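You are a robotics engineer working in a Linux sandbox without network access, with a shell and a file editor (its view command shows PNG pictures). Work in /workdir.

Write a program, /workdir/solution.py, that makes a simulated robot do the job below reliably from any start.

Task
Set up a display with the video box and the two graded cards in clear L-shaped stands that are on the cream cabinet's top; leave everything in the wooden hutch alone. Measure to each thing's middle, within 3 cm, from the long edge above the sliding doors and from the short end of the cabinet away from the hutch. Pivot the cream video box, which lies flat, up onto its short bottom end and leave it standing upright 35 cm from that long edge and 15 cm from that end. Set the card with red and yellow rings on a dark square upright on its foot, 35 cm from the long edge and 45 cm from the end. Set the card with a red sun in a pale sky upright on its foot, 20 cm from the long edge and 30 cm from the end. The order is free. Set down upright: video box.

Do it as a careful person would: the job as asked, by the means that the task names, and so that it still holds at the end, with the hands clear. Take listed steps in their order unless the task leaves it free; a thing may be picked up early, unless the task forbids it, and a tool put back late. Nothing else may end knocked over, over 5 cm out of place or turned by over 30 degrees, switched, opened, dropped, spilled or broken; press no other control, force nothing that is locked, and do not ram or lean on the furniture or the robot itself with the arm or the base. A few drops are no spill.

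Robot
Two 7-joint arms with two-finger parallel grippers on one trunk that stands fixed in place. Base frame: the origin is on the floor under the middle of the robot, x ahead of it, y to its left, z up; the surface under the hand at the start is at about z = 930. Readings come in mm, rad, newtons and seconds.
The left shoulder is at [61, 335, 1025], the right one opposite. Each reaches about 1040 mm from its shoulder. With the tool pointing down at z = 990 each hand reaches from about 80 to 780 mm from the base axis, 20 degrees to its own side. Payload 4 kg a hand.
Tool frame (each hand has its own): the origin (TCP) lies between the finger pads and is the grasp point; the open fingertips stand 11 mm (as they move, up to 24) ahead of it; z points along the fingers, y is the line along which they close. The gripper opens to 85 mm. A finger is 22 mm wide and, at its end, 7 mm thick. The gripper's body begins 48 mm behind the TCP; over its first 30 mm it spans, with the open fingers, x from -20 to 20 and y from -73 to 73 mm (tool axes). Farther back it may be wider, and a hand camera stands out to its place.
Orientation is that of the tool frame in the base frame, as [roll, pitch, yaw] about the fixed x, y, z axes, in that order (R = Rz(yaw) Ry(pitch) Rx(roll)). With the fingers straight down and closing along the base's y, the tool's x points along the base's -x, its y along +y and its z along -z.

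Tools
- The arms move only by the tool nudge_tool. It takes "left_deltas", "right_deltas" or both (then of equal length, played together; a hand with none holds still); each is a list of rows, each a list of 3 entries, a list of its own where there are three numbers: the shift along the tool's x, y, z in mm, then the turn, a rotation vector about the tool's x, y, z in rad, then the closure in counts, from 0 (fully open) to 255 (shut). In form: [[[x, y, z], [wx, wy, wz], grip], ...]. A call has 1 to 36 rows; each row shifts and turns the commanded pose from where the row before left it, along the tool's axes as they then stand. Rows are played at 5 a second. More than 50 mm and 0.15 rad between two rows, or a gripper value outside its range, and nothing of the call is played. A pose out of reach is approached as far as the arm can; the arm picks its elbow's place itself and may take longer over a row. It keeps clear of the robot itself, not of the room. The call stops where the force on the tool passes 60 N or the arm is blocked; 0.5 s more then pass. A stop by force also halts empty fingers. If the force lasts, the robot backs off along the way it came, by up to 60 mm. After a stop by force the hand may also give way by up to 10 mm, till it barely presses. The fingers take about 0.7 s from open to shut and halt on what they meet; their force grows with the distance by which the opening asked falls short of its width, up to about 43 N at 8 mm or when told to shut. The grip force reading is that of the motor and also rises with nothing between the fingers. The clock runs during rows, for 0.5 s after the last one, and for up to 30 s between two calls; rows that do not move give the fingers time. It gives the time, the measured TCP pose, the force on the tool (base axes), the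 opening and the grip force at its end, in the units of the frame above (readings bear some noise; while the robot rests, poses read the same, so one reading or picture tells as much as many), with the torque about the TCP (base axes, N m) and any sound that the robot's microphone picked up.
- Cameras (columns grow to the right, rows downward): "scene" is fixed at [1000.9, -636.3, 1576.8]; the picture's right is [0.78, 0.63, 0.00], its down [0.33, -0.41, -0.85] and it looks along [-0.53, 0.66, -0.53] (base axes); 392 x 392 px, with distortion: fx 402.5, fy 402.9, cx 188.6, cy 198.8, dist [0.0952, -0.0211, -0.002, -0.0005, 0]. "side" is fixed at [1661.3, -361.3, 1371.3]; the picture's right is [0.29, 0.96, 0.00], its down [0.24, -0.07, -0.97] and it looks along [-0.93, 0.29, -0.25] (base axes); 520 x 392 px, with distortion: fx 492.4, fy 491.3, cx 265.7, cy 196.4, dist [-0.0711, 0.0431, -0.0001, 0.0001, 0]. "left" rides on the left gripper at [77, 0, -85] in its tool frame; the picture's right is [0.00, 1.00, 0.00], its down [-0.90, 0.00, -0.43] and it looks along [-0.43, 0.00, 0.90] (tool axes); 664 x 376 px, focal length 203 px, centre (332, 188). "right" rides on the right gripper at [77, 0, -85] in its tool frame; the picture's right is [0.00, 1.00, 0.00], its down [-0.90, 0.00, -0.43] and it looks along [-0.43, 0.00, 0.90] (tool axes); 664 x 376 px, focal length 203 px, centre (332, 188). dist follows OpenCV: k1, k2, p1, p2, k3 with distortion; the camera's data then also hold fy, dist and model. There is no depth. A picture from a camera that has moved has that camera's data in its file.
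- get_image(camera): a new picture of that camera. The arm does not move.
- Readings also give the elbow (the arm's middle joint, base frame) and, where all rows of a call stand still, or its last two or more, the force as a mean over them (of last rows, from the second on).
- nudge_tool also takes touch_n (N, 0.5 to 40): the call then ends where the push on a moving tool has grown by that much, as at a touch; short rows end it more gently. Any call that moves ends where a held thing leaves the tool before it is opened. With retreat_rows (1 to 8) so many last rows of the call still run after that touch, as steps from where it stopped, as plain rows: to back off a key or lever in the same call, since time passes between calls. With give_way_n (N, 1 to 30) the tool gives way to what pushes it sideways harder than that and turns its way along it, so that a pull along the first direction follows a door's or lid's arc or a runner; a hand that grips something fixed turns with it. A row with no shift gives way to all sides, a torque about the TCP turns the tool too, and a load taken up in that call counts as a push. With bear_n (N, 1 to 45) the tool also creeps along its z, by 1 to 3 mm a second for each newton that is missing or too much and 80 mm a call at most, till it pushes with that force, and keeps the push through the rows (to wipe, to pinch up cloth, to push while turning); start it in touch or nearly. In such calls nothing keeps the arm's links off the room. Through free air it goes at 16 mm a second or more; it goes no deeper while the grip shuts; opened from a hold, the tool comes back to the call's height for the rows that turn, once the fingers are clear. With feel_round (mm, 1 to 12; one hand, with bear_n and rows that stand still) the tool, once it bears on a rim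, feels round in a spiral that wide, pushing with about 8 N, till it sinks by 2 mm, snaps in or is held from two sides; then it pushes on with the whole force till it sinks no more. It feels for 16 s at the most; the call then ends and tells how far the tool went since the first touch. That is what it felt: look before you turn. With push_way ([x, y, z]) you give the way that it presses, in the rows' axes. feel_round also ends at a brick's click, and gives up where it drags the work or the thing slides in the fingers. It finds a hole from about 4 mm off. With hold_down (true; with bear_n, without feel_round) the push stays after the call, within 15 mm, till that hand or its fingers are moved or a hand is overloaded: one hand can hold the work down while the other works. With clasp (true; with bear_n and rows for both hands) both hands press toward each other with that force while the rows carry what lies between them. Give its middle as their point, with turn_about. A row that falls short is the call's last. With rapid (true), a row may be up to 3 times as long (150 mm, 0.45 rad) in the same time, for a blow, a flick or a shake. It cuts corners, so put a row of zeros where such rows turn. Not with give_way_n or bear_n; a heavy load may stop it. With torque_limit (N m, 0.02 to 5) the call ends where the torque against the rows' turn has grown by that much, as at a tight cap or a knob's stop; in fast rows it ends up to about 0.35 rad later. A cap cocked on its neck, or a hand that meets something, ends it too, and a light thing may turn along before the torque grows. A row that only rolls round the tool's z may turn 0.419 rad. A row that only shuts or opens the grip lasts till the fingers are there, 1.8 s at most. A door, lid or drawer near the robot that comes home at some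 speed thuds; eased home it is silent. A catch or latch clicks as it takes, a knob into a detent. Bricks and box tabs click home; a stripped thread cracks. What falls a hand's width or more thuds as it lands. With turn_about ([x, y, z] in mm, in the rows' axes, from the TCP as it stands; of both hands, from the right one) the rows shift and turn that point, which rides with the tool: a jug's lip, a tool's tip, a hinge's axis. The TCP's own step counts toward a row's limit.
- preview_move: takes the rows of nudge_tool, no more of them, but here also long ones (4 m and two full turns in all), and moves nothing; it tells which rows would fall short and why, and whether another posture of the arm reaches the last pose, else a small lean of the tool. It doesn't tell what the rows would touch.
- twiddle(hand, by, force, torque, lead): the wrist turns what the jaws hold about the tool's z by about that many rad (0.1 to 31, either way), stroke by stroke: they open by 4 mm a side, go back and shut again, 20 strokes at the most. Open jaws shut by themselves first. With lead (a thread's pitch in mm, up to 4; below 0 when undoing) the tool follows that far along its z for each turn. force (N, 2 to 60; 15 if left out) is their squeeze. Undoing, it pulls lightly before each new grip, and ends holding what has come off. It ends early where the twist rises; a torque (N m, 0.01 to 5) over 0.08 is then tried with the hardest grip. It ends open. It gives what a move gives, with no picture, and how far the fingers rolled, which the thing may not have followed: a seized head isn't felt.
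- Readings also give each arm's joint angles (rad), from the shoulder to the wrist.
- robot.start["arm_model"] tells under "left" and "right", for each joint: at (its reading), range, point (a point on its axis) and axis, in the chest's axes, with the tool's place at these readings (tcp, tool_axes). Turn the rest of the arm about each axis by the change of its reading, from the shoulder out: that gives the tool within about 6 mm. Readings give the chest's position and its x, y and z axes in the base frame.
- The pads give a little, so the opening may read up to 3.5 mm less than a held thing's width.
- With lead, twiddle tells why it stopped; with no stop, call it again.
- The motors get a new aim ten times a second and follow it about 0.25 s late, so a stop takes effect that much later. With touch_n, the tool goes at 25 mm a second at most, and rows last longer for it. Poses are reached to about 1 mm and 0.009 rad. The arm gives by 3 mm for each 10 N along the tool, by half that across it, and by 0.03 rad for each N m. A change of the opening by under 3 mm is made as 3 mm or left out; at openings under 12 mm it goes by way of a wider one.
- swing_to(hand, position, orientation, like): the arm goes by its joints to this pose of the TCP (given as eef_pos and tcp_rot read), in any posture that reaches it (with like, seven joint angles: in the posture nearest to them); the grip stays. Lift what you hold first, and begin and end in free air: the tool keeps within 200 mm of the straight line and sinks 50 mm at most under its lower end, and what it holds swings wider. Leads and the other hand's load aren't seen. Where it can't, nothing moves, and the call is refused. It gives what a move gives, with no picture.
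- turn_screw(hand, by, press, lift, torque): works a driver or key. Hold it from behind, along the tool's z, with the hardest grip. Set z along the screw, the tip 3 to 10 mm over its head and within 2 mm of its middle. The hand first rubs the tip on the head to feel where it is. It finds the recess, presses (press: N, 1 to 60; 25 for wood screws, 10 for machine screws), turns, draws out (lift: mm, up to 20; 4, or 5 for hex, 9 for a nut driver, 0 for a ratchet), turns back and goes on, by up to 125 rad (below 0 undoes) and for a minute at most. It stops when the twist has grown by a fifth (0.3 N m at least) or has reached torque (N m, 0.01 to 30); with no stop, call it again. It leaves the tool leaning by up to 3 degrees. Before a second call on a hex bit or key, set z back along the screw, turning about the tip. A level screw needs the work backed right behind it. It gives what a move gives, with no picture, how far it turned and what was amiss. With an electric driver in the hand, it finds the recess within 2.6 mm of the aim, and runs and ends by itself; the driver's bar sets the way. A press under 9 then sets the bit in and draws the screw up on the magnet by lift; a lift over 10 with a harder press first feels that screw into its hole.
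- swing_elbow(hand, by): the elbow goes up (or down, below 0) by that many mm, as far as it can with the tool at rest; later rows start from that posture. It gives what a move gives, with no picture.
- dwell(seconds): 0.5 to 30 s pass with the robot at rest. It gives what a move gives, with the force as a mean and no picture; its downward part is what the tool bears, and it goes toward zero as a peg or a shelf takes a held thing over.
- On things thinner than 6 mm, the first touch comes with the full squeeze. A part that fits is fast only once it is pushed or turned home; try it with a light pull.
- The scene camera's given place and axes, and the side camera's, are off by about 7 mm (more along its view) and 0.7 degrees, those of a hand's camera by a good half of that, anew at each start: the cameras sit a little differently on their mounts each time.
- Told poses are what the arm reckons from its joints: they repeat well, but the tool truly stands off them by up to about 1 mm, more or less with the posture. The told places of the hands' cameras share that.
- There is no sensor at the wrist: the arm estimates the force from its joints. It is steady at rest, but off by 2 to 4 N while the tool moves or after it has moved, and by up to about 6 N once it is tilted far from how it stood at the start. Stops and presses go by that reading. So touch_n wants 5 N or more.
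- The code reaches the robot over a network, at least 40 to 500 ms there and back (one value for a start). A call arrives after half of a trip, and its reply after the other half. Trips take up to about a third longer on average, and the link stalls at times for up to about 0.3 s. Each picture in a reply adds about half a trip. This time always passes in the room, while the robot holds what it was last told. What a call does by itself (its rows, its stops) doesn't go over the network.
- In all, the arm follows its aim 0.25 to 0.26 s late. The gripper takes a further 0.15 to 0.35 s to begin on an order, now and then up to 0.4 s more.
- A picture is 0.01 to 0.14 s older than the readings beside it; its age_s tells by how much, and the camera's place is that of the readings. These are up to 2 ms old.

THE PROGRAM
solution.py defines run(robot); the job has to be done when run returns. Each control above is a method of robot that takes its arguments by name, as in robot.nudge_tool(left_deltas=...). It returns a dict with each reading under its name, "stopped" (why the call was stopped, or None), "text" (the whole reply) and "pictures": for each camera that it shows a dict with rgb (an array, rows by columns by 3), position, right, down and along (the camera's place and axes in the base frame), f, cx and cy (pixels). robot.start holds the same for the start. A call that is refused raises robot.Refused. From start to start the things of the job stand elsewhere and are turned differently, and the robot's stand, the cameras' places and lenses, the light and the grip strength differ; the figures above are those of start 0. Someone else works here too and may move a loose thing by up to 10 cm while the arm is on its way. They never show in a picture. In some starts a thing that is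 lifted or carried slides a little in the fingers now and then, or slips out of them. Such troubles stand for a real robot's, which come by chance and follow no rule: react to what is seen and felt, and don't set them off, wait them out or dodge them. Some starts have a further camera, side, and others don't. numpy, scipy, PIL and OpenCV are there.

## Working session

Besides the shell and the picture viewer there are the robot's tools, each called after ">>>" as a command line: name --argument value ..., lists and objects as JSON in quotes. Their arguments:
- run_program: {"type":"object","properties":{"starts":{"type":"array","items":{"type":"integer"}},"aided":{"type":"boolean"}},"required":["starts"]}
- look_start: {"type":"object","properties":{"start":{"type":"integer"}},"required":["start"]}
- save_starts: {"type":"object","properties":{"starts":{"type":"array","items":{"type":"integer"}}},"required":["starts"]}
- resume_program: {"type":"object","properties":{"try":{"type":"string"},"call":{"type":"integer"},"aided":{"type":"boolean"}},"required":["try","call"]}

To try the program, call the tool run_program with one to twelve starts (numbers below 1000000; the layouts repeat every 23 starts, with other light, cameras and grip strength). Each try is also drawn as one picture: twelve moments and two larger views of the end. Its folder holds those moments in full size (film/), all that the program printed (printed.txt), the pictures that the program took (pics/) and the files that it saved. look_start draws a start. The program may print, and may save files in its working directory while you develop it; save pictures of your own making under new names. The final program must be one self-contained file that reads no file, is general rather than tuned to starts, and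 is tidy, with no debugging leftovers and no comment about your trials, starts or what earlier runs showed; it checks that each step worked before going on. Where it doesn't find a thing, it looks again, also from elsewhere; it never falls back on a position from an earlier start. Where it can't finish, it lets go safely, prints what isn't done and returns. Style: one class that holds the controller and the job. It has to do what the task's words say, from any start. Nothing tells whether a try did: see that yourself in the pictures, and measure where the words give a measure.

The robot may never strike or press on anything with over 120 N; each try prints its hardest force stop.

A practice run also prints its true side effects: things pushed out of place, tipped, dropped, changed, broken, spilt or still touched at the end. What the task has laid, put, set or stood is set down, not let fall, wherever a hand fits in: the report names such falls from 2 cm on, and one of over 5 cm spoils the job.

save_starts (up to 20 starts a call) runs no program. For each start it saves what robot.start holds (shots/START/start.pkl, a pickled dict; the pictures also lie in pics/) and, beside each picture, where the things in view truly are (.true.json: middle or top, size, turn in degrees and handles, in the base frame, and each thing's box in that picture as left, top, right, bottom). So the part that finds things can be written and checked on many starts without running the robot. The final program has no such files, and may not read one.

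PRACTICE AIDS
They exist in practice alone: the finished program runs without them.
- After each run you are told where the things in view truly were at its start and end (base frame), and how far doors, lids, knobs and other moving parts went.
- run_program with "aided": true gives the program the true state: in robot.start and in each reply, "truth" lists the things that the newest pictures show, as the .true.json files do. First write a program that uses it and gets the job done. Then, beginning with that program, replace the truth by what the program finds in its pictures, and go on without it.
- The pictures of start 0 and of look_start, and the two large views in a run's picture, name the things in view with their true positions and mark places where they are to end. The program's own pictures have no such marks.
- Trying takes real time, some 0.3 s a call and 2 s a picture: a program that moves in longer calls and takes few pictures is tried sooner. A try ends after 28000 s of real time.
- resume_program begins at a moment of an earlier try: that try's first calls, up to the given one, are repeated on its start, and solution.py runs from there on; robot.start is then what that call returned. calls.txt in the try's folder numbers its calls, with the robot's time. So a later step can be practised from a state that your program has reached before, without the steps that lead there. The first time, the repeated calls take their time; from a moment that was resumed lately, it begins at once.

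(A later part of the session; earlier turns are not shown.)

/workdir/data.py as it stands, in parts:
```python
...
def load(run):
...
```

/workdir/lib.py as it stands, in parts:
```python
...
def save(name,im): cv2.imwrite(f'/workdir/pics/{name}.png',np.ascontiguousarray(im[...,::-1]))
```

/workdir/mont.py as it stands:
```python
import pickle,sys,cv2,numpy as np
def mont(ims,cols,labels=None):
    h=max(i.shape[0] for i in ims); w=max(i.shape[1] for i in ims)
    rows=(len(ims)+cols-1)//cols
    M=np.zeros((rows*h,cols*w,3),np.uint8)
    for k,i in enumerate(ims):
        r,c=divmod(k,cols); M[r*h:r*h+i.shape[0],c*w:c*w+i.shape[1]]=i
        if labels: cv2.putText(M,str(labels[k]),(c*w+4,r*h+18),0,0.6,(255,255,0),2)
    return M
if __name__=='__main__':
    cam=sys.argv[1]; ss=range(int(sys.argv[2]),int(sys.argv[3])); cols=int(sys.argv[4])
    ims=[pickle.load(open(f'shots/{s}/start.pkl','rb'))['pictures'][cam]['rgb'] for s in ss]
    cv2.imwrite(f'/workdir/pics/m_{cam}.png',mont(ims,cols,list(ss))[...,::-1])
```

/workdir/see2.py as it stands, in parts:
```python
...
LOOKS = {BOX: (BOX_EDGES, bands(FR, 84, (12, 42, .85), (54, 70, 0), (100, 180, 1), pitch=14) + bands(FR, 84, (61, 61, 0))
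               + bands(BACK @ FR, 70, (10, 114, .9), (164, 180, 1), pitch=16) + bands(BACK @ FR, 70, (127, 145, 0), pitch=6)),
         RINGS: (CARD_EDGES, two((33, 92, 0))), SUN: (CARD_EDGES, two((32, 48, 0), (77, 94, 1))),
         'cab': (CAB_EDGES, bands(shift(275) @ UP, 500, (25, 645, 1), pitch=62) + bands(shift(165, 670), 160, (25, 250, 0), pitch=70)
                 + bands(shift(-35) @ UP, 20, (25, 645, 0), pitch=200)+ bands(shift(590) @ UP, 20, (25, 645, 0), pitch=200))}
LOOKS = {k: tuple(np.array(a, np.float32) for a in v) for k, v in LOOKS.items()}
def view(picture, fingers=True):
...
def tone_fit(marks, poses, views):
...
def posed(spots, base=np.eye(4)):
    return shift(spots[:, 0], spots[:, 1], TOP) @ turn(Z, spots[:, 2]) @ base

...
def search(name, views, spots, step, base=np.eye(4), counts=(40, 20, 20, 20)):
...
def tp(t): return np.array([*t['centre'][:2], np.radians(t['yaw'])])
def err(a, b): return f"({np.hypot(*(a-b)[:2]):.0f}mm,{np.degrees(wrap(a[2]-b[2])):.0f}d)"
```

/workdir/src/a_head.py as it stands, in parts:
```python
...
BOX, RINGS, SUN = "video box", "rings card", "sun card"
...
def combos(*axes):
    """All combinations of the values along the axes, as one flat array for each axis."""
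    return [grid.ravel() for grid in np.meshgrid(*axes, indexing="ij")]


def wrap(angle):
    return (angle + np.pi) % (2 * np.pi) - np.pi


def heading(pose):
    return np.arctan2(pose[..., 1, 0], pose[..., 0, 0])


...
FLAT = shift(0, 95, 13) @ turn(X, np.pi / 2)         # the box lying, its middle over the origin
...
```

```bash
cd /workdir && cat see2.py t3.py data.py lib.py; nproc; free -g
```

```text
import time,pickle,sys
exec(open('/workdir/src/a_head.py').read())
PAR=dict(pre=0.8,chroma=2.0,eps=0.006,noise=3.0,wide=3.0,dog=1.0,w0=200.0,fine=0.8,tone=0.25,teps=0.06,t0=0.1,tblur=1.2,face=4.0)

def strokes(frame, corners, sided=False):
    corners = apply(frame, corners)
    pieces = []
    for a, b in zip(corners, corners[1:]):
        marks = np.linspace(a, b, int(np.linalg.norm(b - a) / 14) + 2)
        pieces += [(p, q, -frame[:3, 1] * sided) for p, q in zip(marks, marks[1:])]
    return pieces

def panel(frame, width, low, high, sided=True):
    h = width / 2
    return strokes(frame, [(-h, 0, low), (h, 0, low), (h, 0, high), (-h, 0, high), (-h, 0, low)], sided)

def cuboid(size):
    w, d, h = size
    out = []
    for k, (a, b) in enumerate([(w, d), (d, w)] * 2):
        out += panel(turn(Z, k * np.pi / 2) @ shift(y=-b / 2), a, 0, h)
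    for z, s in ((h, -1), (0, 1)):
        out += panel(shift(z=z) @ turn(X, s * np.pi / 2), w, -d / 2, d / 2)
    return out

def bands(frame, width, *rows, pitch=8):
    return [(*apply(frame, [(x, 0, z)])[0], *-frame[:3, 1], tone) for low, high, tone in rows
            for z in np.arange(low, high + 1, pitch) for x in np.linspace(-width / 2, width / 2, 4)]

BACK = turn(Z, np.pi); UP = turn(X, -np.pi / 2); FR = shift(y=-13)
BOX_EDGES = cuboid(BOX_SIZE) + panel(BACK @ FR, 83, 122, 152) + strokes(FR, [(-52, 0, 48), (52, 0, 48)], True)
CARD_EDGES = (panel(SLAB, 80, 0, 135, False) + panel(shift(z=2) @ UP, 60, -35, 35, False)
              + [p for side in (SLAB, SLAB @ BACK) for p in panel(side, 59, 27, 99) + panel(side, 68, 110, 130)])
CAB_EDGES = (strokes(np.eye(4), [(0, 660, 0), (0, 0, 0), (550, 0, 0), (550, 660, 0)])
             + strokes(shift(y=670), [(60, 0, 250), (60, 0, 0), (270, 0, 0), (270, 0, 250)], True))
def two(*rows): return [p for side in (SLAB, SLAB @ BACK) for p in bands(side, 44, *rows, (18, 18, .6), (113, 113, 1), (121, 121, .6))]
LOOKS = {BOX: (BOX_EDGES, bands(FR, 84, (12, 42, .85), (54, 70, 0), (100, 180, 1), pitch=14) + bands(FR, 84, (61, 61, 0))
               + bands(BACK @ FR, 70, (10, 114, .9), (164, 180, 1), pitch=16) + bands(BACK @ FR, 70, (127, 145, 0), pitch=6)),
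         RINGS: (CARD_EDGES, two((33, 92, 0))), SUN: (CARD_EDGES, two((32, 48, 0), (77, 94, 1))),
         'cab': (CAB_EDGES, bands(shift(275) @ UP, 500, (25, 645, 1), pitch=62) + bands(shift(165, 670), 160, (25, 250, 0), pitch=70)
                 + bands(shift(-35) @ UP, 20, (25, 645, 0), pitch=200)+ bands(shift(590) @ UP, 20, (25, 645, 0), pitch=200))}
LOOKS = {k: tuple(np.array(a, np.float32) for a in v) for k, v in LOOKS.items()}

def view(picture, fingers=True):
    rgb = picture["rgb"]
    lens = np.array([[picture["f"], 0, picture["cx"] - 0.5], [0, picture.get("fy", picture["f"]), picture["cy"] - 0.5], [0, 0, 1]])
    rows, cols = np.indices(rgb.shape[:2])
    free = np.ones(rgb.shape[:2], np.float32)
    if "dist" in picture:
        rgb, free = (cv2.undistort(im, lens, np.array(picture["dist"])) for im in (rgb, free))
    if fingers:
        aside = np.abs(cols - 332)
        free *= (rows < 214) | ((aside < 58) & (rows < 318)) | ((aside > 150) & (rows < 272))
    free = cv2.erode(np.floor(free), np.ones((5, 5)), borderValue=0)
    logs = np.log(cv2.GaussianBlur(rgb.astype(np.float32), (0, 0), PAR['pre']) + 20)
    c = PAR['chroma']
    mixed = logs @ np.float32([[1 / 3, c / 2, c], [1 / 3, c / 2, -c], [1 / 3, -c, 0]])
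    gx, gy = (cv2.Sobel(mixed, -1, k, 1 - k) / 8 for k in (1, 0))
    power = (gx * gx + gy * gy).sum(2)
    floor = PAR['eps'] ** 2 + PAR['noise'] ** 2 * np.percentile(power, 15)
    field = np.dstack([(gy * gy - gx * gx).sum(2), -2 * (gx * gy).sum(2)]) * (free / (power + floor))[..., None]
    fields = []
    for s in (4.0, 2.0, PAR['fine']):
        f = cv2.GaussianBlur(field, (0, 0), s) - PAR['dog'] * cv2.GaussianBlur(field, (0, 0), max(s, 2) * PAR['wide'])
        fields.append(np.dstack([f, cv2.GaussianBlur(logs[..., 2], (0, 0), PAR['tblur']), free]).astype(np.float32))
    return {"place": np.array(picture["position"]), "fields": fields, "floor": floor ** .5,
            "matrix": lens @ np.array([picture["right"], picture["down"], picture["along"]])}

def project(v, poses, points, normals):
    offset = poses[:, :3, 3] - v["place"]
    spin = np.float32(v["matrix"] @ poses[:, :3, :3]).transpose(1, 0, 2)
    x, y, z = spin @ points.T + np.float32(v["matrix"] @ offset.T)[..., None]
    eye = np.float32(-np.einsum("ni,nij->nj", offset, poses[:, :3, :3]))
    facing = (eye @ normals.T - (normals * points).sum(1)) / np.linalg.norm(eye, axis=1, keepdims=True)
    facing += 1 - np.linalg.norm(normals, axis=1)
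    z = np.maximum(z, 30)
    return x / z, y / z, np.clip(facing, 0, 1) * (z > 30), z

def edge_fit(edges, poses, views, level):
    total, weight = 0, PAR['w0']
    for v in views:
        (u0, v0, facing, _), (u1, v1, _, _) = (project(v, poses, edges[:, k], edges[:, 2]) for k in (0, 1))
        along, across, _, free = cv2.split(cv2.remap(v["fields"][level], (u0 + u1) / 2, (v0 + v1) / 2, cv2.INTER_LINEAR))
        du, dv = u1 - u0, v1 - v0
        length = np.hypot(du, dv) + 1e-3
        seen = free * np.minimum(PAR['face'] * facing, 1)
        total += (seen * (along * (du * du - dv * dv) + across * 2 * du * dv) / length).sum(1)
        weight += (seen * length).sum(1)
    return total / weight

def tone_fit(marks, poses, views):
    total, weight = 0, PAR['t0']
    for v in views:
        u, w, facing, z = project(v, poses, marks[:, :3], marks[:, 3:6])
        _, _, blue, free = cv2.split(cv2.remap(v["fields"][2], u, w, cv2.INTER_LINEAR))
        seen = np.floor(free + .01) * np.clip(facing - 0.12, 0, 0.5) * 4 / len(marks)
        amount = seen.sum(1) + 1e-6
        tone, blue = (a - ((a * seen).sum(1) / amount)[:, None] for a in (marks[:, 6], blue))
        tt, tb, bb = ((seen * a).sum(1) / amount for a in (tone * tone, tone * blue, blue * blue))
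        total += amount * tb / np.sqrt(bb + PAR['teps'] ** 2)
        weight += amount * np.sqrt(tt)
    return total / weight

def match(name, poses, views, level):
    edges, marks = LOOKS[name]
    return np.concatenate([edge_fit(edges[::1 + (level == 0)], chunk, views, level) + PAR['tone'] * tone_fit(marks, chunk, views)
                           for chunk in np.array_split(poses, len(poses) // 1500 + 1)])

def posed(spots, base=np.eye(4)):
    return shift(spots[:, 0], spots[:, 1], TOP) @ turn(Z, spots[:, 2]) @ base

def distinct(spots, scores, count, apart, turned=0.3):
    keep = []
    order = np.argsort(-scores)[:4000]
    while len(order) and len(keep) < count:
        keep.append(order[0])
        gap = spots[order] - spots[order[0]]
        order = order[(np.hypot(gap[:, 0], gap[:, 1]) > apart) | (np.abs(wrap(gap[:, 2])) > turned)]
    return np.array(keep)

def search(name, views, spots, step, base=np.eye(4), counts=(40, 20, 20, 20)):
    scores = match(name, posed(spots, base), views, 0)
    around = np.stack(combos([-1, 0, 1], [-1, 0, 1], [-1, 0, 1]), 1) * step
    for level, count, size in zip((1, 2, 2, 2), counts, (0.5, 0.25, 0.15, 0.08)):
        spots = spots[distinct(spots, scores, count, 15)]
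        for _ in range(2):
            trial = spots[:, None] + around * size
            scores = match(name, posed(trial.reshape(-1, 3), base), views, level).reshape(len(spots), -1)
            spots, scores = trial[np.arange(len(spots)), scores.argmax(1)], scores.max(1)
    keep = distinct(spots, scores, 20, 15)
    return spots[keep], scores[keep]

def tp(t): return np.array([*t['centre'][:2], np.radians(t['yaw'])])
def err(a, b): return f"({np.hypot(*(a-b)[:2]):.0f}mm,{np.degrees(wrap(a[2]-b[2])):.0f}d)"
from see2 import *
from lib import start,truth
D=pickle.load(open('d1.pkl','rb'))
def summ(name,sp,sc,t,V,base=np.eye(4)):
    d=np.hypot(*(sp-t)[:,:2].T); a=np.abs(wrap(sp[:,2]-t[2]))
    good=(d<13)&(a<0.2); near=~good&(d<50); far=d>=50
    f=lambda m: sc[m].max() if m.any() else 0
    k=np.argmax(good)
    return f"{name[:4]} {f(good):.2f}{err(sp[k],t)} t{tone_fit(LOOKS[name][1],posed(sp[k:k+1],base),V)[0]:.2f} near {f(near):.2f} far {f(far):.2f}"
for s in range(40):
    st=start(s); b=[t for t in truth(s) if t['name']=='video box'][0]; c=np.array([b['centre'][0]-60,b['centre'][1]-180,0])
    V=[view(p,n in HANDS) for n,p in st['pictures'].items()]
    out=[]
    for W in (V,V[:3]):
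        grid=np.stack(combos(np.arange(100,700,14.),np.arange(-700,100,14.),np.radians(np.arange(-18,19,3))),1)
        sp,sc=search('cab',W,grid,np.array([14,14,0.05]))
        out+=[f"{x:.2f}{err(p,c)}" for p,x in list(zip(sp,sc))[:2]]+[f"far {max([0]+list(sc[np.hypot(*(sp-c)[:,:2].T)>60])):.2f} |"]
    print(s,' '.join(out))
for d in D:
    for s in d['surveys'][:1]+d['surveys'][-1:]:
        V=[view(p) for p in s['pics']]; T=s['truth']; c=d['corner']; t0=time.time()
        print(d['run'][14:],s['n'],end=' ')
        grid=np.stack(combos(c[0]+np.arange(-10,550,12.),c[1]+np.arange(10,650,12.),np.radians(np.arange(0,360,15))),1)
        flat=T['box']['tilt']>45
        sp,sc=search(BOX,V,grid,np.array([12,12,0.2]),FLAT if flat else np.eye(4))
        print(summ(BOX,sp,sc,tp(T['box']),V,FLAT if flat else np.eye(4)),'other %.2f'%search(BOX,V,grid,np.array([12,12,0.2]),np.eye(4) if flat else FLAT)[1][0],end=' | ')
        for n,t in zip((RINGS,SUN),T['cards']):
            sp,sc=search(n,V,grid,np.array([12,12,0.3]))
            print(summ(n,sp,sc,tp(t),V),end=' | ')
        print(f'{time.time()-t0:.0f}s',flush=True)
"""Collect (pictures, truth) sets from aided runs."""
import pickle,glob,numpy as np
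def load(run):
    L=pickle.load(open(run+'/log.pkl','rb'))
    st={'box':None,'cards':[],'trinket':None,'corner':None}
    for e in L:
        for t in e['truth']:
            if t['name']=='trinket box': st['trinket']=t
            if t['name']=='cream cabinet top': st['corner']=(t['top'][0]-275,t['top'][1]-280)
    out={'run':run,'start':L[0]['pics'],'surveys':[],'confirms':[]}
    cur=None
    for e in L:
        for t in e['truth']:
            if t['name']=='video box': st['box']=t
        cs=[t for t in e['truth'] if 'card' in t['name']]
        if len(cs)==2: st['cards']=cs if st['cards'] else sorted(cs,key=lambda t:t['centre'][0])
        elif cs and st['cards']:
            k=int(np.argmin([np.linalg.norm(np.subtract(c['centre'],cs[0]['centre'])) for c in st['cards']]))
            st['cards']=[cs[0] if i==k else c for i,c in enumerate(st['cards'])]
        if e['call']=='get_image':
            cam=e['kw']['camera']; pic=e['pics'][cam]
            if 'survey' in e['tag']:
                if cur is None or len(cur['pics'])==5: cur={'pics':[],'cams':[],'n':e['n']}; out['surveys'].append(cur)
                cur['pics'].append(pic); cur['cams'].append(cam); cur['truth']=dict(st)
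            else:
                cur=None
                out['confirms'].append({'pic':pic,'cam':cam,'tag':e['tag'],'n':e['n'],'truth':dict(st),'things':e['things']})
    out['corner']=st['corner']
    return out
if __name__=='__main__':
    import sys
    D=[load(r) for r in sys.argv[2:]]
    for d in D: print(d['run'],len(d['surveys']),len(d['confirms']),d['corner'],d['surveys'][0]['truth']['trinket'] and d['surveys'][0]['truth']['trinket']['centre'])
    pickle.dump(D,open(sys.argv[1],'wb'))
import numpy as np, cv2, pickle, json
from mont import mont
def project(p,P):
    P=np.asarray(P,float); d=P-p['position']
    z=d@p['along']; x=d@p['right']/z; y=d@p['down']/z
    if 'dist' in p:
        k1,k2,p1,p2,k3=p['dist']; r2=x*x+y*y; f=1+k1*r2+k2*r2*r2+k3*r2**3
        x,y=x*f+2*p1*x*y+p2*(r2+2*x*x),y*f+p1*(r2+2*y*y)+2*p2*x*y
    return np.stack([p['cx']+p['f']*x,p['cy']+p.get('fy',p['f'])*y],-1)
def ray(p,uv):
    uv=np.asarray(uv,float); x=(uv[...,0]-p['cx'])/p['f']; y=(uv[...,1]-p['cy'])/p.get('fy',p['f'])
    if 'dist' in p:
        K=np.array([[p['f'],0,p['cx']],[0,p['fy'],p['cy']],[0,0,1]])
        q=cv2.undistortPoints(uv.reshape(-1,1,2),K,p['dist']).reshape(uv.shape); x,y=q[...,0],q[...,1]
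    return x[...,None]*p['right']+y[...,None]*p['down']+p['along']
def onz(p,uv,z):
    d=ray(p,uv); return p['position']+d*((z-p['position'][2])/d[...,2])[...,None]
def rect(p,o,a,b,ra,rb,s=1.0):
    A,B=np.meshgrid(np.arange(ra[0],ra[1],1/s),np.arange(rb[0],rb[1],1/s))
    P=np.asarray(o,float)+A[...,None]*np.asarray(a,float)+B[...,None]*np.asarray(b,float)
    uv=project(p,P).astype(np.float32)-0.5
    uv[((P-p['position'])@p['along'])<1]=-9
    return cv2.remap(p['rgb'],uv[...,0],uv[...,1],cv2.INTER_CUBIC)
def start(s): return pickle.load(open(f'/workdir/shots/{s}/start.pkl','rb'))
def truth(s):
    seen={}
    for c in ['scene','side','left','right']:
        try: t=json.load(open(f'/workdir/shots/{s}/pics/000_{c}.true.json'))
        except FileNotFoundError: continue
        for th in t['things']: seen[(th['name'],tuple(th.get('centre',th.get('top'))))]=th
    return list(seen.values())
def save(name,im): cv2.imwrite(f'/workdir/pics/{name}.png',np.ascontiguousarray(im[...,::-1]))
2
               total        used        free      shared  buff/cache   available
Mem:               3           0           3           0           0           3
Swap:              0           0           0
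```

```bash
cd /workdir && cat > t4.py <<'EOF'
from see2 import *
D=pickle.load(open('d1.pkl','rb'))
for d in D:
    last=None;k=0
    for c in d['confirms']:
        tag=c['tag']; name=tag.split('confirm:')[1].split(',')[0]
        key=tag
        k=k+1 if key==last else 0; last=key
        V=[view(c['pic'])]
        T=c['truth']; belief=c['things'][name]
        if name==BOX: t=T['box']
        else: t=T['cards'][name==SUN]
        flat=name==BOX and t['tilt']>45
        base=FLAT if flat else np.eye(4)
        t=tp(t)
        b=belief@np.linalg.inv(FLAT if belief[2,2]<.7 else np.eye(4))
        b=np.array([b[0,3],b[1,3],heading(b)])
        t0=time.time()
        grid=b+np.stack(combos(np.arange(-120,121,6.),np.arange(-120,121,6.),np.radians(np.arange(-40,41,10))),1)
        sp,sc=search(name,V,grid,np.array([6,6,0.17]),base)
        dd=np.hypot(*(sp-t)[:,:2].T); a=np.abs(wrap(sp[:,2]-t[2]))
        good=(dd<10)&(a<0.2)
        f=lambda m: sc[m].max() if m.any() else 0
        g=np.argmax(good)
        print(d['run'][14:],c['n'],tag.split(':')[0][1:],k,name[:4],f"belief{err(b,t)} true {f(good):.2f}{err(sp[g],t)} tone {tone_fit(LOOKS[name][1],posed(sp[g:g+1],base),V)[0]:.2f} other {f(~good):.2f}{err(sp[np.argmax(~good)],t)}", '<<<' if f(~good)>f(good) else '',f'{time.time()-t0:.1f}s')
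EOF
python t4.py
```

```text
1 30 pivot 0 vide belief(0mm,0d) true 0.48(6mm,-1d) tone 0.75 other 0.40(27mm,-1d)  0.3s
1 33 pivot 1 vide belief(0mm,0d) true 0.00(13mm,8d) tone 0.00 other 0.20(13mm,8d) <<< 0.3s
1 40 pivot 2 vide belief(2mm,-0d) true 0.26(4mm,-0d) tone 0.00 other 0.27(84mm,-39d) <<< 0.3s
1 43 carry 0 vide belief(0mm,0d) true 0.24(7mm,1d) tone 0.00 other 0.22(83mm,-44d)  0.3s
1 46 carry 1 vide belief(0mm,0d) true 0.00(156mm,34d) tone 0.71 other 0.44(156mm,34d) <<< 0.3s
1 53 carry 2 vide belief(8mm,-0d) true 0.23(3mm,1d) tone 0.00 other 0.22(66mm,36d)  0.2s
1 79 carry 0 ring belief(0mm,0d) true 0.30(1mm,1d) tone 0.00 other 0.20(27mm,-1d)  0.2s
1 82 carry 1 ring belief(0mm,0d) true 0.24(2mm,-1d) tone 0.00 other 0.24(27mm,-2d) <<< 0.2s
1 89 carry 2 ring belief(2mm,-0d) true 0.21(5mm,0d) tone 0.00 other 0.19(59mm,-0d)  0.2s
1 95 carry 0 sun  belief(0mm,0d) true 0.31(3mm,0d) tone 0.00 other 0.20(116mm,-31d)  0.2s
1 98 carry 1 sun  belief(0mm,0d) true 0.25(4mm,-2d) tone 0.00 other 0.17(23mm,-1d)  0.2s
1 106 carry 2 sun  belief(1mm,0d) true 0.30(4mm,1d) tone 0.00 other 0.19(31mm,2d)  0.2s
2 25 pivot 0 vide belief(0mm,0d) true 0.00(69mm,-1d) tone 0.52 other 0.27(69mm,-1d) <<< 0.3s
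2 28 pivot 1 vide belief(0mm,0d) true 0.00(11mm,-10d) tone 0.00 other 0.28(11mm,-10d) <<< 0.3s
2 35 pivot 2 vide belief(1mm,-0d) true 0.18(2mm,1d) tone 0.00 other 0.17(67mm,1d)  0.3s
2 37 carry 0 vide belief(0mm,0d) true 0.27(2mm,0d) tone 0.00 other 0.15(146mm,56d)  0.3s
2 40 carry 1 vide belief(0mm,0d) true 0.18(3mm,1d) tone 0.00 other 0.24(127mm,6d) <<< 0.3s
2 46 carry 2 vide belief(1mm,-1d) true 0.23(3mm,-1d) tone 0.00 other 0.22(152mm,-21d)  0.3s
2 55 carry 0 ring belief(0mm,0d) true 0.31(3mm,1d) tone 0.00 other 0.18(28mm,1d)  0.2s
2 58 carry 1 ring belief(0mm,0d) true 0.24(2mm,0d) tone 0.00 other 0.18(107mm,3d)  0.2s
2 64 carry 2 ring belief(1mm,-0d) true 0.30(2mm,-0d) tone 0.00 other 0.17(33mm,0d)  0.2s
2 73 carry 0 sun  belief(0mm,0d) true 0.20(1mm,-2d) tone 0.00 other 0.25(117mm,-54d) <<< 0.2s
2 76 carry 1 sun  belief(0mm,0d) true 0.19(2mm,0d) tone 0.00 other 0.25(115mm,-54d) <<< 0.2s
2 82 carry 2 sun  belief(1mm,-0d) true 0.22(3mm,1d) tone 0.00 other 0.17(21mm,-5d)  0.2s
3 33 pivot 0 vide belief(0mm,0d) true 0.62(9mm,0d) tone 0.75 other 0.35(127mm,0d)  0.3s
3 36 pivot 1 vide belief(0mm,0d) true 0.21(3mm,2d) tone 0.00 other 0.24(74mm,23d) <<< 0.3s
3 43 pivot 2 vide belief(2mm,0d) true 0.30(7mm,-1d) tone 0.00 other 0.23(34mm,20d)  0.3s
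3 46 carry 0 vide belief(0mm,0d) true 0.19(2mm,-1d) tone 0.00 other 0.21(123mm,34d) <<< 0.3s
3 49 carry 1 vide belief(0mm,0d) true 0.00(12mm,-11d) tone 0.00 other 0.33(12mm,-11d) <<< 0.3s
3 55 carry 2 vide belief(1mm,-0d) true 0.22(2mm,1d) tone 0.00 other 0.28(95mm,14d) <<< 0.3s
3 60 carry 0 ring belief(0mm,0d) true 0.27(7mm,-1d) tone 0.00 other 0.20(27mm,6d)  0.2s
3 63 carry 1 ring belief(0mm,0d) true 0.29(7mm,2d) tone 0.00 other 0.21(65mm,1d)  0.2s
3 69 carry 2 ring belief(0mm,-0d) true 0.32(7mm,-0d) tone 0.00 other 0.22(113mm,-40d)  0.2s
3 78 carry 0 sun  belief(0mm,0d) true 0.21(6mm,1d) tone 0.00 other 0.21(116mm,-41d) <<< 0.2s
3 81 carry 1 sun  belief(0mm,0d) true 0.20(4mm,1d) tone 0.00 other 0.27(130mm,-41d) <<< 0.2s
3 88 carry 2 sun  belief(11mm,-0d) true 0.32(4mm,-0d) tone 0.00 other 0.19(23mm,-0d)  0.2s
4 35 pivot 0 vide belief(0mm,0d) true 0.00(112mm,-2d) tone 0.55 other 0.27(112mm,-2d) <<< 0.3s
4 38 pivot 1 vide belief(0mm,0d) true 0.00(21mm,-5d) tone 0.00 other 0.27(21mm,-5d) <<< 0.3s
4 45 pivot 2 vide belief(2mm,1d) true 0.36(4mm,-0d) tone 0.00 other 0.22(34mm,1d)  0.3s
4 53 carry 0 vide belief(0mm,0d) true 0.35(4mm,0d) tone 0.00 other 0.22(84mm,51d)  0.3s
4 56 carry 1 vide belief(0mm,0d) true 0.19(9mm,-8d) tone 0.00 other 0.31(72mm,-42d) <<< 0.3s
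4 62 carry 2 vide belief(0mm,1d) true 0.32(4mm,1d) tone 0.00 other 0.23(77mm,38d)  0.3s
4 69 carry 0 ring belief(0mm,0d) true 0.30(2mm,-1d) tone 0.00 other 0.18(136mm,-23d)  0.1s
4 72 carry 1 ring belief(0mm,0d) true 0.24(4mm,1d) tone 0.00 other 0.24(157mm,-24d)  0.2s
4 78 carry 2 ring belief(1mm,-0d) true 0.26(4mm,-0d) tone 0.00 other 0.18(121mm,56d)  0.1s
4 82 carry 0 sun  belief(0mm,0d) true 0.30(4mm,-1d) tone 0.00 other 0.19(173mm,54d)  0.1s
4 85 carry 1 sun  belief(0mm,0d) true 0.24(3mm,-5d) tone 0.00 other 0.20(125mm,-7d)  0.2s
4 92 carry 2 sun  belief(1mm,-0d) true 0.27(4mm,-1d) tone 0.00 other 0.17(28mm,1d)  0.1s
5 26 pivot 0 vide belief(0mm,0d) true 0.00(122mm,1d) tone 0.56 other 0.27(122mm,1d) <<< 0.2s
5 29 pivot 1 vide belief(0mm,0d) true 0.31(3mm,0d) tone 0.00 other 0.30(4mm,19d)  0.2s
5 36 pivot 2 vide belief(2mm,-0d) true 0.19(2mm,-2d) tone 0.00 other 0.15(27mm,-0d)  0.2s
5 39 carry 0 vide belief(0mm,0d) true 0.23(3mm,0d) tone 0.00 other 0.17(157mm,50d)  0.2s
5 42 carry 1 vide belief(0mm,0d) true 0.00(63mm,-1d) tone 0.00 other 0.22(63mm,-1d) <<< 0.3s
5 48 carry 2 vide belief(0mm,1d) true 0.22(3mm,0d) tone 0.00 other 0.23(98mm,-20d) <<< 0.3s
5 55 carry 0 ring belief(0mm,0d) true 0.30(2mm,-1d) tone 0.00 other 0.16(153mm,-11d)  0.2s
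5 58 carry 1 ring belief(0mm,0d) true 0.24(2mm,-1d) tone 0.00 other 0.20(110mm,1d)  0.2s
5 64 carry 2 ring belief(1mm,-0d) true 0.31(1mm,-0d) tone 0.00 other 0.17(25mm,-1d)  0.2s
5 71 carry 0 sun  belief(0mm,0d) true 0.27(4mm,-1d) tone 0.00 other 0.22(133mm,-28d)  0.2s
5 74 carry 1 sun  belief(0mm,0d) true 0.23(6mm,1d) tone 0.00 other 0.21(133mm,9d)  0.2s
5 80 carry 2 sun  belief(0mm,0d) true 0.28(3mm,-0d) tone 0.00 other 0.20(54mm,7d)  0.2s
6 29 pivot 0 vide belief(0mm,0d) true 0.56(6mm,0d) tone 0.79 other 0.29(29mm,0d)  0.3s
6 32 pivot 1 vide belief(0mm,0d) true 0.20(7mm,1d) tone 0.00 other 0.23(69mm,-39d) <<< 0.3s
6 39 pivot 2 vide belief(2mm,-0d) true 0.34(8mm,-0d) tone 0.00 other 0.22(120mm,13d)  0.3s
6 42 carry 0 vide belief(0mm,0d) true 0.23(7mm,1d) tone 0.00 other 0.31(15mm,8d) <<< 0.3s
6 45 carry 1 vide belief(0mm,0d) true 0.32(8mm,-11d) tone 0.00 other 0.38(137mm,36d) <<< 0.3s
6 51 carry 2 vide belief(2mm,0d) true 0.00(11mm,0d) tone 0.00 other 0.39(11mm,0d) <<< 0.3s
6 55 carry 0 ring belief(0mm,0d) true 0.28(6mm,0d) tone 0.00 other 0.19(22mm,0d)  0.2s
6 58 carry 1 ring belief(0mm,0d) true 0.25(5mm,0d) tone 0.00 other 0.21(32mm,-2d)  0.2s
6 65 carry 2 ring belief(3mm,-0d) true 0.28(7mm,-1d) tone 0.00 other 0.41(150mm,57d) <<< 0.2s
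7 26 pivot 0 vide belief(0mm,0d) true 0.00(116mm,-1d) tone 0.55 other 0.28(116mm,-1d) <<< 0.2s
7 29 pivot 1 vide belief(0mm,0d) true 0.00(120mm,31d) tone 0.00 other 0.31(120mm,31d) <<< 0.2s
7 36 pivot 2 vide belief(1mm,0d) true 0.28(3mm,0d) tone 0.00 other 0.19(51mm,-1d)  0.2s
7 38 carry 0 vide belief(0mm,0d) true 0.28(2mm,0d) tone 0.00 other 0.14(139mm,45d)  0.3s
7 41 carry 1 vide belief(0mm,0d) true 0.00(133mm,-20d) tone -0.01 other 0.29(133mm,-20d) <<< 0.3s
7 47 carry 2 vide belief(1mm,0d) true 0.27(1mm,0d) tone 0.00 other 0.26(88mm,-20d)  0.3s
7 55 carry 0 ring belief(73mm,2d) true 0.21(1mm,2d) tone 0.00 other 0.13(150mm,5d)  0.2s
7 91 carry 1 ring belief(0mm,0d) true 0.29(2mm,1d) tone 0.00 other 0.20(28mm,1d)  0.2s
7 94 carry 2 ring belief(0mm,0d) true 0.28(1mm,-1d) tone 0.00 other 0.24(29mm,-1d)  0.2s
7 100 carry 3 ring belief(1mm,0d) true 0.23(3mm,1d) tone 0.00 other 0.17(29mm,8d)  0.2s
7 111 carry 0 sun  belief(0mm,0d) true 0.20(5mm,-1d) tone 0.00 other 0.20(127mm,-27d)  0.2s
7 114 carry 1 sun  belief(0mm,0d) true 0.26(4mm,1d) tone 0.00 other 0.26(108mm,-15d) <<< 0.2s
7 120 carry 2 sun  belief(1mm,0d) true 0.23(2mm,0d) tone 0.00 other 0.11(154mm,-9d)  0.2s
8 28 pivot 0 vide belief(0mm,0d) true 0.45(4mm,-2d) tone 0.74 other 0.39(27mm,-1d)  0.3s
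8 31 pivot 1 vide belief(0mm,0d) true 0.00(96mm,40d) tone 0.00 other 0.28(96mm,40d) <<< 0.3s
8 38 pivot 2 vide belief(1mm,0d) true 0.29(4mm,1d) tone 0.00 other 0.31(128mm,-38d) <<< 0.2s
8 41 carry 0 vide belief(0mm,0d) true 0.32(6mm,1d) tone 0.00 other 0.24(13mm,2d)  0.3s
8 44 carry 1 vide belief(0mm,0d) true 0.00(104mm,48d) tone 0.61 other 0.37(104mm,48d) <<< 0.3s
8 50 carry 2 vide belief(2mm,0d) true 0.31(6mm,-0d) tone 0.00 other 0.26(58mm,32d)  0.3s
8 53 carry 0 ring belief(0mm,0d) true 0.21(5mm,1d) tone 0.00 other 0.14(30mm,2d)  0.2s
8 56 carry 1 ring belief(0mm,0d) true 0.28(6mm,2d) tone 0.00 other 0.25(32mm,2d)  0.2s
8 62 carry 2 ring belief(2mm,-0d) true 0.27(5mm,1d) tone 0.00 other 0.22(33mm,2d)  0.2s
8 67 carry 0 sun  belief(0mm,0d) true 0.20(6mm,1d) tone 0.00 other 0.21(126mm,55d) <<< 0.1s
8 70 carry 1 sun  belief(0mm,0d) true 0.23(2mm,-1d) tone 0.00 other 0.25(149mm,35d) <<< 0.1s
8 76 carry 2 sun  belief(1mm,0d) true 0.19(3mm,-5d) tone 0.00 other 0.18(25mm,-5d)  0.2s
9 30 pivot 0 vide belief(0mm,0d) true 0.64(4mm,0d) tone 0.78 other 0.33(26mm,0d)  0.2s
9 33 pivot 1 vide belief(0mm,0d) true 0.22(7mm,0d) tone 0.00 other 0.28(85mm,46d) <<< 0.2s
9 40 pivot 2 vide belief(1mm,-0d) true 0.34(4mm,-0d) tone 0.00 other 0.24(74mm,-56d)  0.2s
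9 43 carry 0 vide belief(0mm,0d) true 0.38(4mm,0d) tone 0.00 other 0.20(114mm,-38d)  0.2s
9 46 carry 1 vide belief(0mm,0d) true 0.36(6mm,-1d) tone 0.00 other 0.39(107mm,50d) <<< 0.2s
9 52 carry 2 vide belief(0mm,-0d) true 0.28(6mm,-9d) tone 0.00 other 0.29(102mm,54d) <<< 0.2s
9 60 carry 0 ring belief(0mm,0d) true 0.30(2mm,0d) tone 0.00 other 0.23(142mm,4d)  0.2s
9 63 carry 1 ring belief(0mm,0d) true 0.25(2mm,1d) tone 0.00 other 0.23(143mm,4d)  0.2s
9 69 carry 2 ring belief(2mm,0d) true 0.31(2mm,0d) tone 0.00 other 0.18(27mm,-1d)  0.2s
9 73 carry 0 sun  belief(0mm,0d) true 0.31(1mm,2d) tone 0.00 other 0.22(119mm,37d)  0.2s
9 76 carry 1 sun  belief(0mm,0d) true 0.27(1mm,-1d) tone 0.00 other 0.24(112mm,-47d)  0.2s
9 82 carry 2 sun  belief(1mm,-0d) true 0.31(1mm,1d) tone 0.00 other 0.21(161mm,49d)  0.2s
10 30 pivot 0 vide belief(0mm,0d) true 0.54(4mm,0d) tone 0.74 other 0.40(31mm,-1d)  0.3s
10 33 pivot 1 vide belief(0mm,0d) true 0.00(46mm,45d) tone 0.00 other 0.33(46mm,45d) <<< 0.3s
10 40 pivot 2 vide belief(1mm,0d) true 0.36(5mm,1d) tone 0.00 other 0.25(113mm,-39d)  0.3s
10 43 carry 0 vide belief(0mm,0d) true 0.36(8mm,1d) tone 0.00 other 0.22(145mm,52d)  0.3s
10 46 carry 1 vide belief(0mm,0d) true 0.33(0mm,0d) tone 0.00 other 0.37(144mm,31d) <<< 0.3s
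10 53 carry 2 vide belief(8mm,-0d) true 0.34(4mm,-0d) tone 0.00 other 0.21(62mm,36d)  0.3s
10 76 carry 0 ring belief(60mm,1d) true 0.22(4mm,0d) tone 0.04 other 0.12(189mm,-35d)  0.2s
10 103 carry 1 ring belief(0mm,0d) true 0.29(4mm,0d) tone 0.00 other 0.17(21mm,-2d)  0.2s
10 106 carry 2 ring belief(0mm,0d) true 0.26(3mm,1d) tone 0.00 other 0.17(24mm,1d)  0.2s
10 113 carry 3 ring belief(7mm,0d) true 0.29(3mm,-1d) tone 0.00 other 0.17(23mm,-1d)  0.2s
10 142 carry 0 sun  belief(0mm,0d) true 0.21(4mm,-0d) tone 0.00 other 0.14(170mm,31d)  0.2s
10 145 carry 1 sun  belief(0mm,0d) true 0.20(4mm,0d) tone 0.00 other 0.22(157mm,41d) <<< 0.2s
10 152 carry 2 sun  belief(6mm,0d) true 0.26(5mm,-2d) tone 0.00 other 0.15(28mm,-5d)  0.2s
11 28 pivot 0 vide belief(0mm,0d) true 0.00(71mm,-0d) tone 0.52 other 0.28(71mm,-0d) <<< 0.3s
11 31 pivot 1 vide belief(0mm,0d) true 0.00(18mm,5d) tone 0.00 other 0.29(18mm,5d) <<< 0.3s
11 38 pivot 2 vide belief(2mm,-0d) true 0.22(5mm,-0d) tone 0.00 other 0.18(50mm,2d)  0.3s
11 41 carry 0 vide belief(0mm,0d) true 0.32(4mm,0d) tone 0.00 other 0.18(28mm,0d)  0.3s
11 44 carry 1 vide belief(0mm,0d) true 0.00(126mm,-20d) tone 0.01 other 0.36(126mm,-20d) <<< 0.3s
11 50 carry 2 vide belief(1mm,-1d) true 0.31(3mm,-0d) tone 0.00 other 0.24(94mm,-21d)  0.3s
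11 54 carry 0 ring belief(0mm,0d) true 0.27(2mm,-2d) tone 0.00 other 0.21(118mm,12d)  0.2s
11 57 carry 1 ring belief(0mm,0d) true 0.24(1mm,-2d) tone 0.00 other 0.20(61mm,-1d)  0.2s
11 64 carry 2 ring belief(0mm,0d) true 0.24(2mm,-1d) tone 0.00 other 0.25(110mm,-0d) <<< 0.2s
11 67 carry 0 sun  belief(0mm,0d) true 0.24(2mm,-1d) tone 0.00 other 0.25(112mm,5d) <<< 0.2s
11 70 carry 1 sun  belief(0mm,0d) true 0.25(1mm,1d) tone 0.00 other 0.24(62mm,-51d)  0.2s
11 76 carry 2 sun  belief(1mm,0d) true 0.23(1mm,-1d) tone 0.00 other 0.15(157mm,-58d)  0.2s
12 33 pivot 0 vide belief(0mm,0d) true 0.62(4mm,0d) tone 0.76 other 0.30(17mm,-1d)  0.3s
12 36 pivot 1 vide belief(0mm,0d) true 0.00(30mm,11d) tone 0.00 other 0.24(30mm,11d) <<< 0.3s
12 43 pivot 2 vide belief(2mm,0d) true 0.33(6mm,0d) tone 0.00 other 0.23(100mm,-26d)  0.2s
12 46 carry 0 vide belief(0mm,0d) true 0.30(4mm,0d) tone 0.00 other 0.21(109mm,31d)  0.2s
12 49 carry 1 vide belief(0mm,0d) true 0.00(24mm,47d) tone 0.38 other 0.25(24mm,47d) <<< 0.3s
12 55 carry 2 vide belief(0mm,-0d) true 0.00(95mm,14d) tone 0.47 other 0.26(95mm,14d) <<< 0.2s
12 60 carry 0 ring belief(0mm,0d) true 0.22(8mm,-1d) tone 0.00 other 0.17(26mm,6d)  0.2s
12 63 carry 1 ring belief(0mm,0d) true 0.20(4mm,2d) tone 0.00 other 0.18(26mm,-3d)  0.2s
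12 69 carry 2 ring belief(2mm,-0d) true 0.27(5mm,-0d) tone 0.00 other 0.19(58mm,6d)  0.2s
12 74 carry 0 sun  belief(0mm,0d) true 0.23(6mm,2d) tone 0.00 other 0.20(123mm,7d)  0.2s
12 77 carry 1 sun  belief(0mm,0d) true 0.21(7mm,1d) tone 0.00 other 0.19(121mm,9d)  0.2s
12 83 carry 2 sun  belief(1mm,-0d) true 0.25(1mm,-0d) tone 0.00 other 0.15(156mm,27d)  0.1s
```

```bash
cd /workdir && cat mont.py && cat > t5.py <<'EOF'
from see2 import *
from lib import save
import sys
D=pickle.load(open('d1.pkl','rb'))
d=D[int(sys.argv[1])]
ims=[]
for c in d['confirms']:
    im=c['pic']['rgb'].copy(); cv2.putText(im,str(c['n'])+c['tag'][:20],(5,20),0,.6,(255,0,0),2); ims.append(im)
while len(ims)%3: ims.append(ims[0]*0)
save('conf',np.vstack([np.hstack(ims[i:i+3]) for i in range(0,len(ims),3)]))
EOF
python t5.py 1
```

```text
import pickle,sys,cv2,numpy as np
def mont(ims,cols,labels=None):
    h=max(i.shape[0] for i in ims); w=max(i.shape[1] for i in ims)
    rows=(len(ims)+cols-1)//cols
    M=np.zeros((rows*h,cols*w,3),np.uint8)
    for k,i in enumerate(ims):
        r,c=divmod(k,cols); M[r*h:r*h+i.shape[0],c*w:c*w+i.shape[1]]=i
        if labels: cv2.putText(M,str(labels[k]),(c*w+4,r*h+18),0,0.6,(255,255,0),2)
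    return M
if __name__=='__main__':
    cam=sys.argv[1]; ss=range(int(sys.argv[2]),int(sys.argv[3])); cols=int(sys.argv[4])
    ims=[pickle.load(open(f'shots/{s}/start.pkl','rb'))['pictures'][cam]['rgb'] for s in ss]
    cv2.imwrite(f'/workdir/pics/m_{cam}.png',mont(ims,cols,list(ss))[...,::-1])
```

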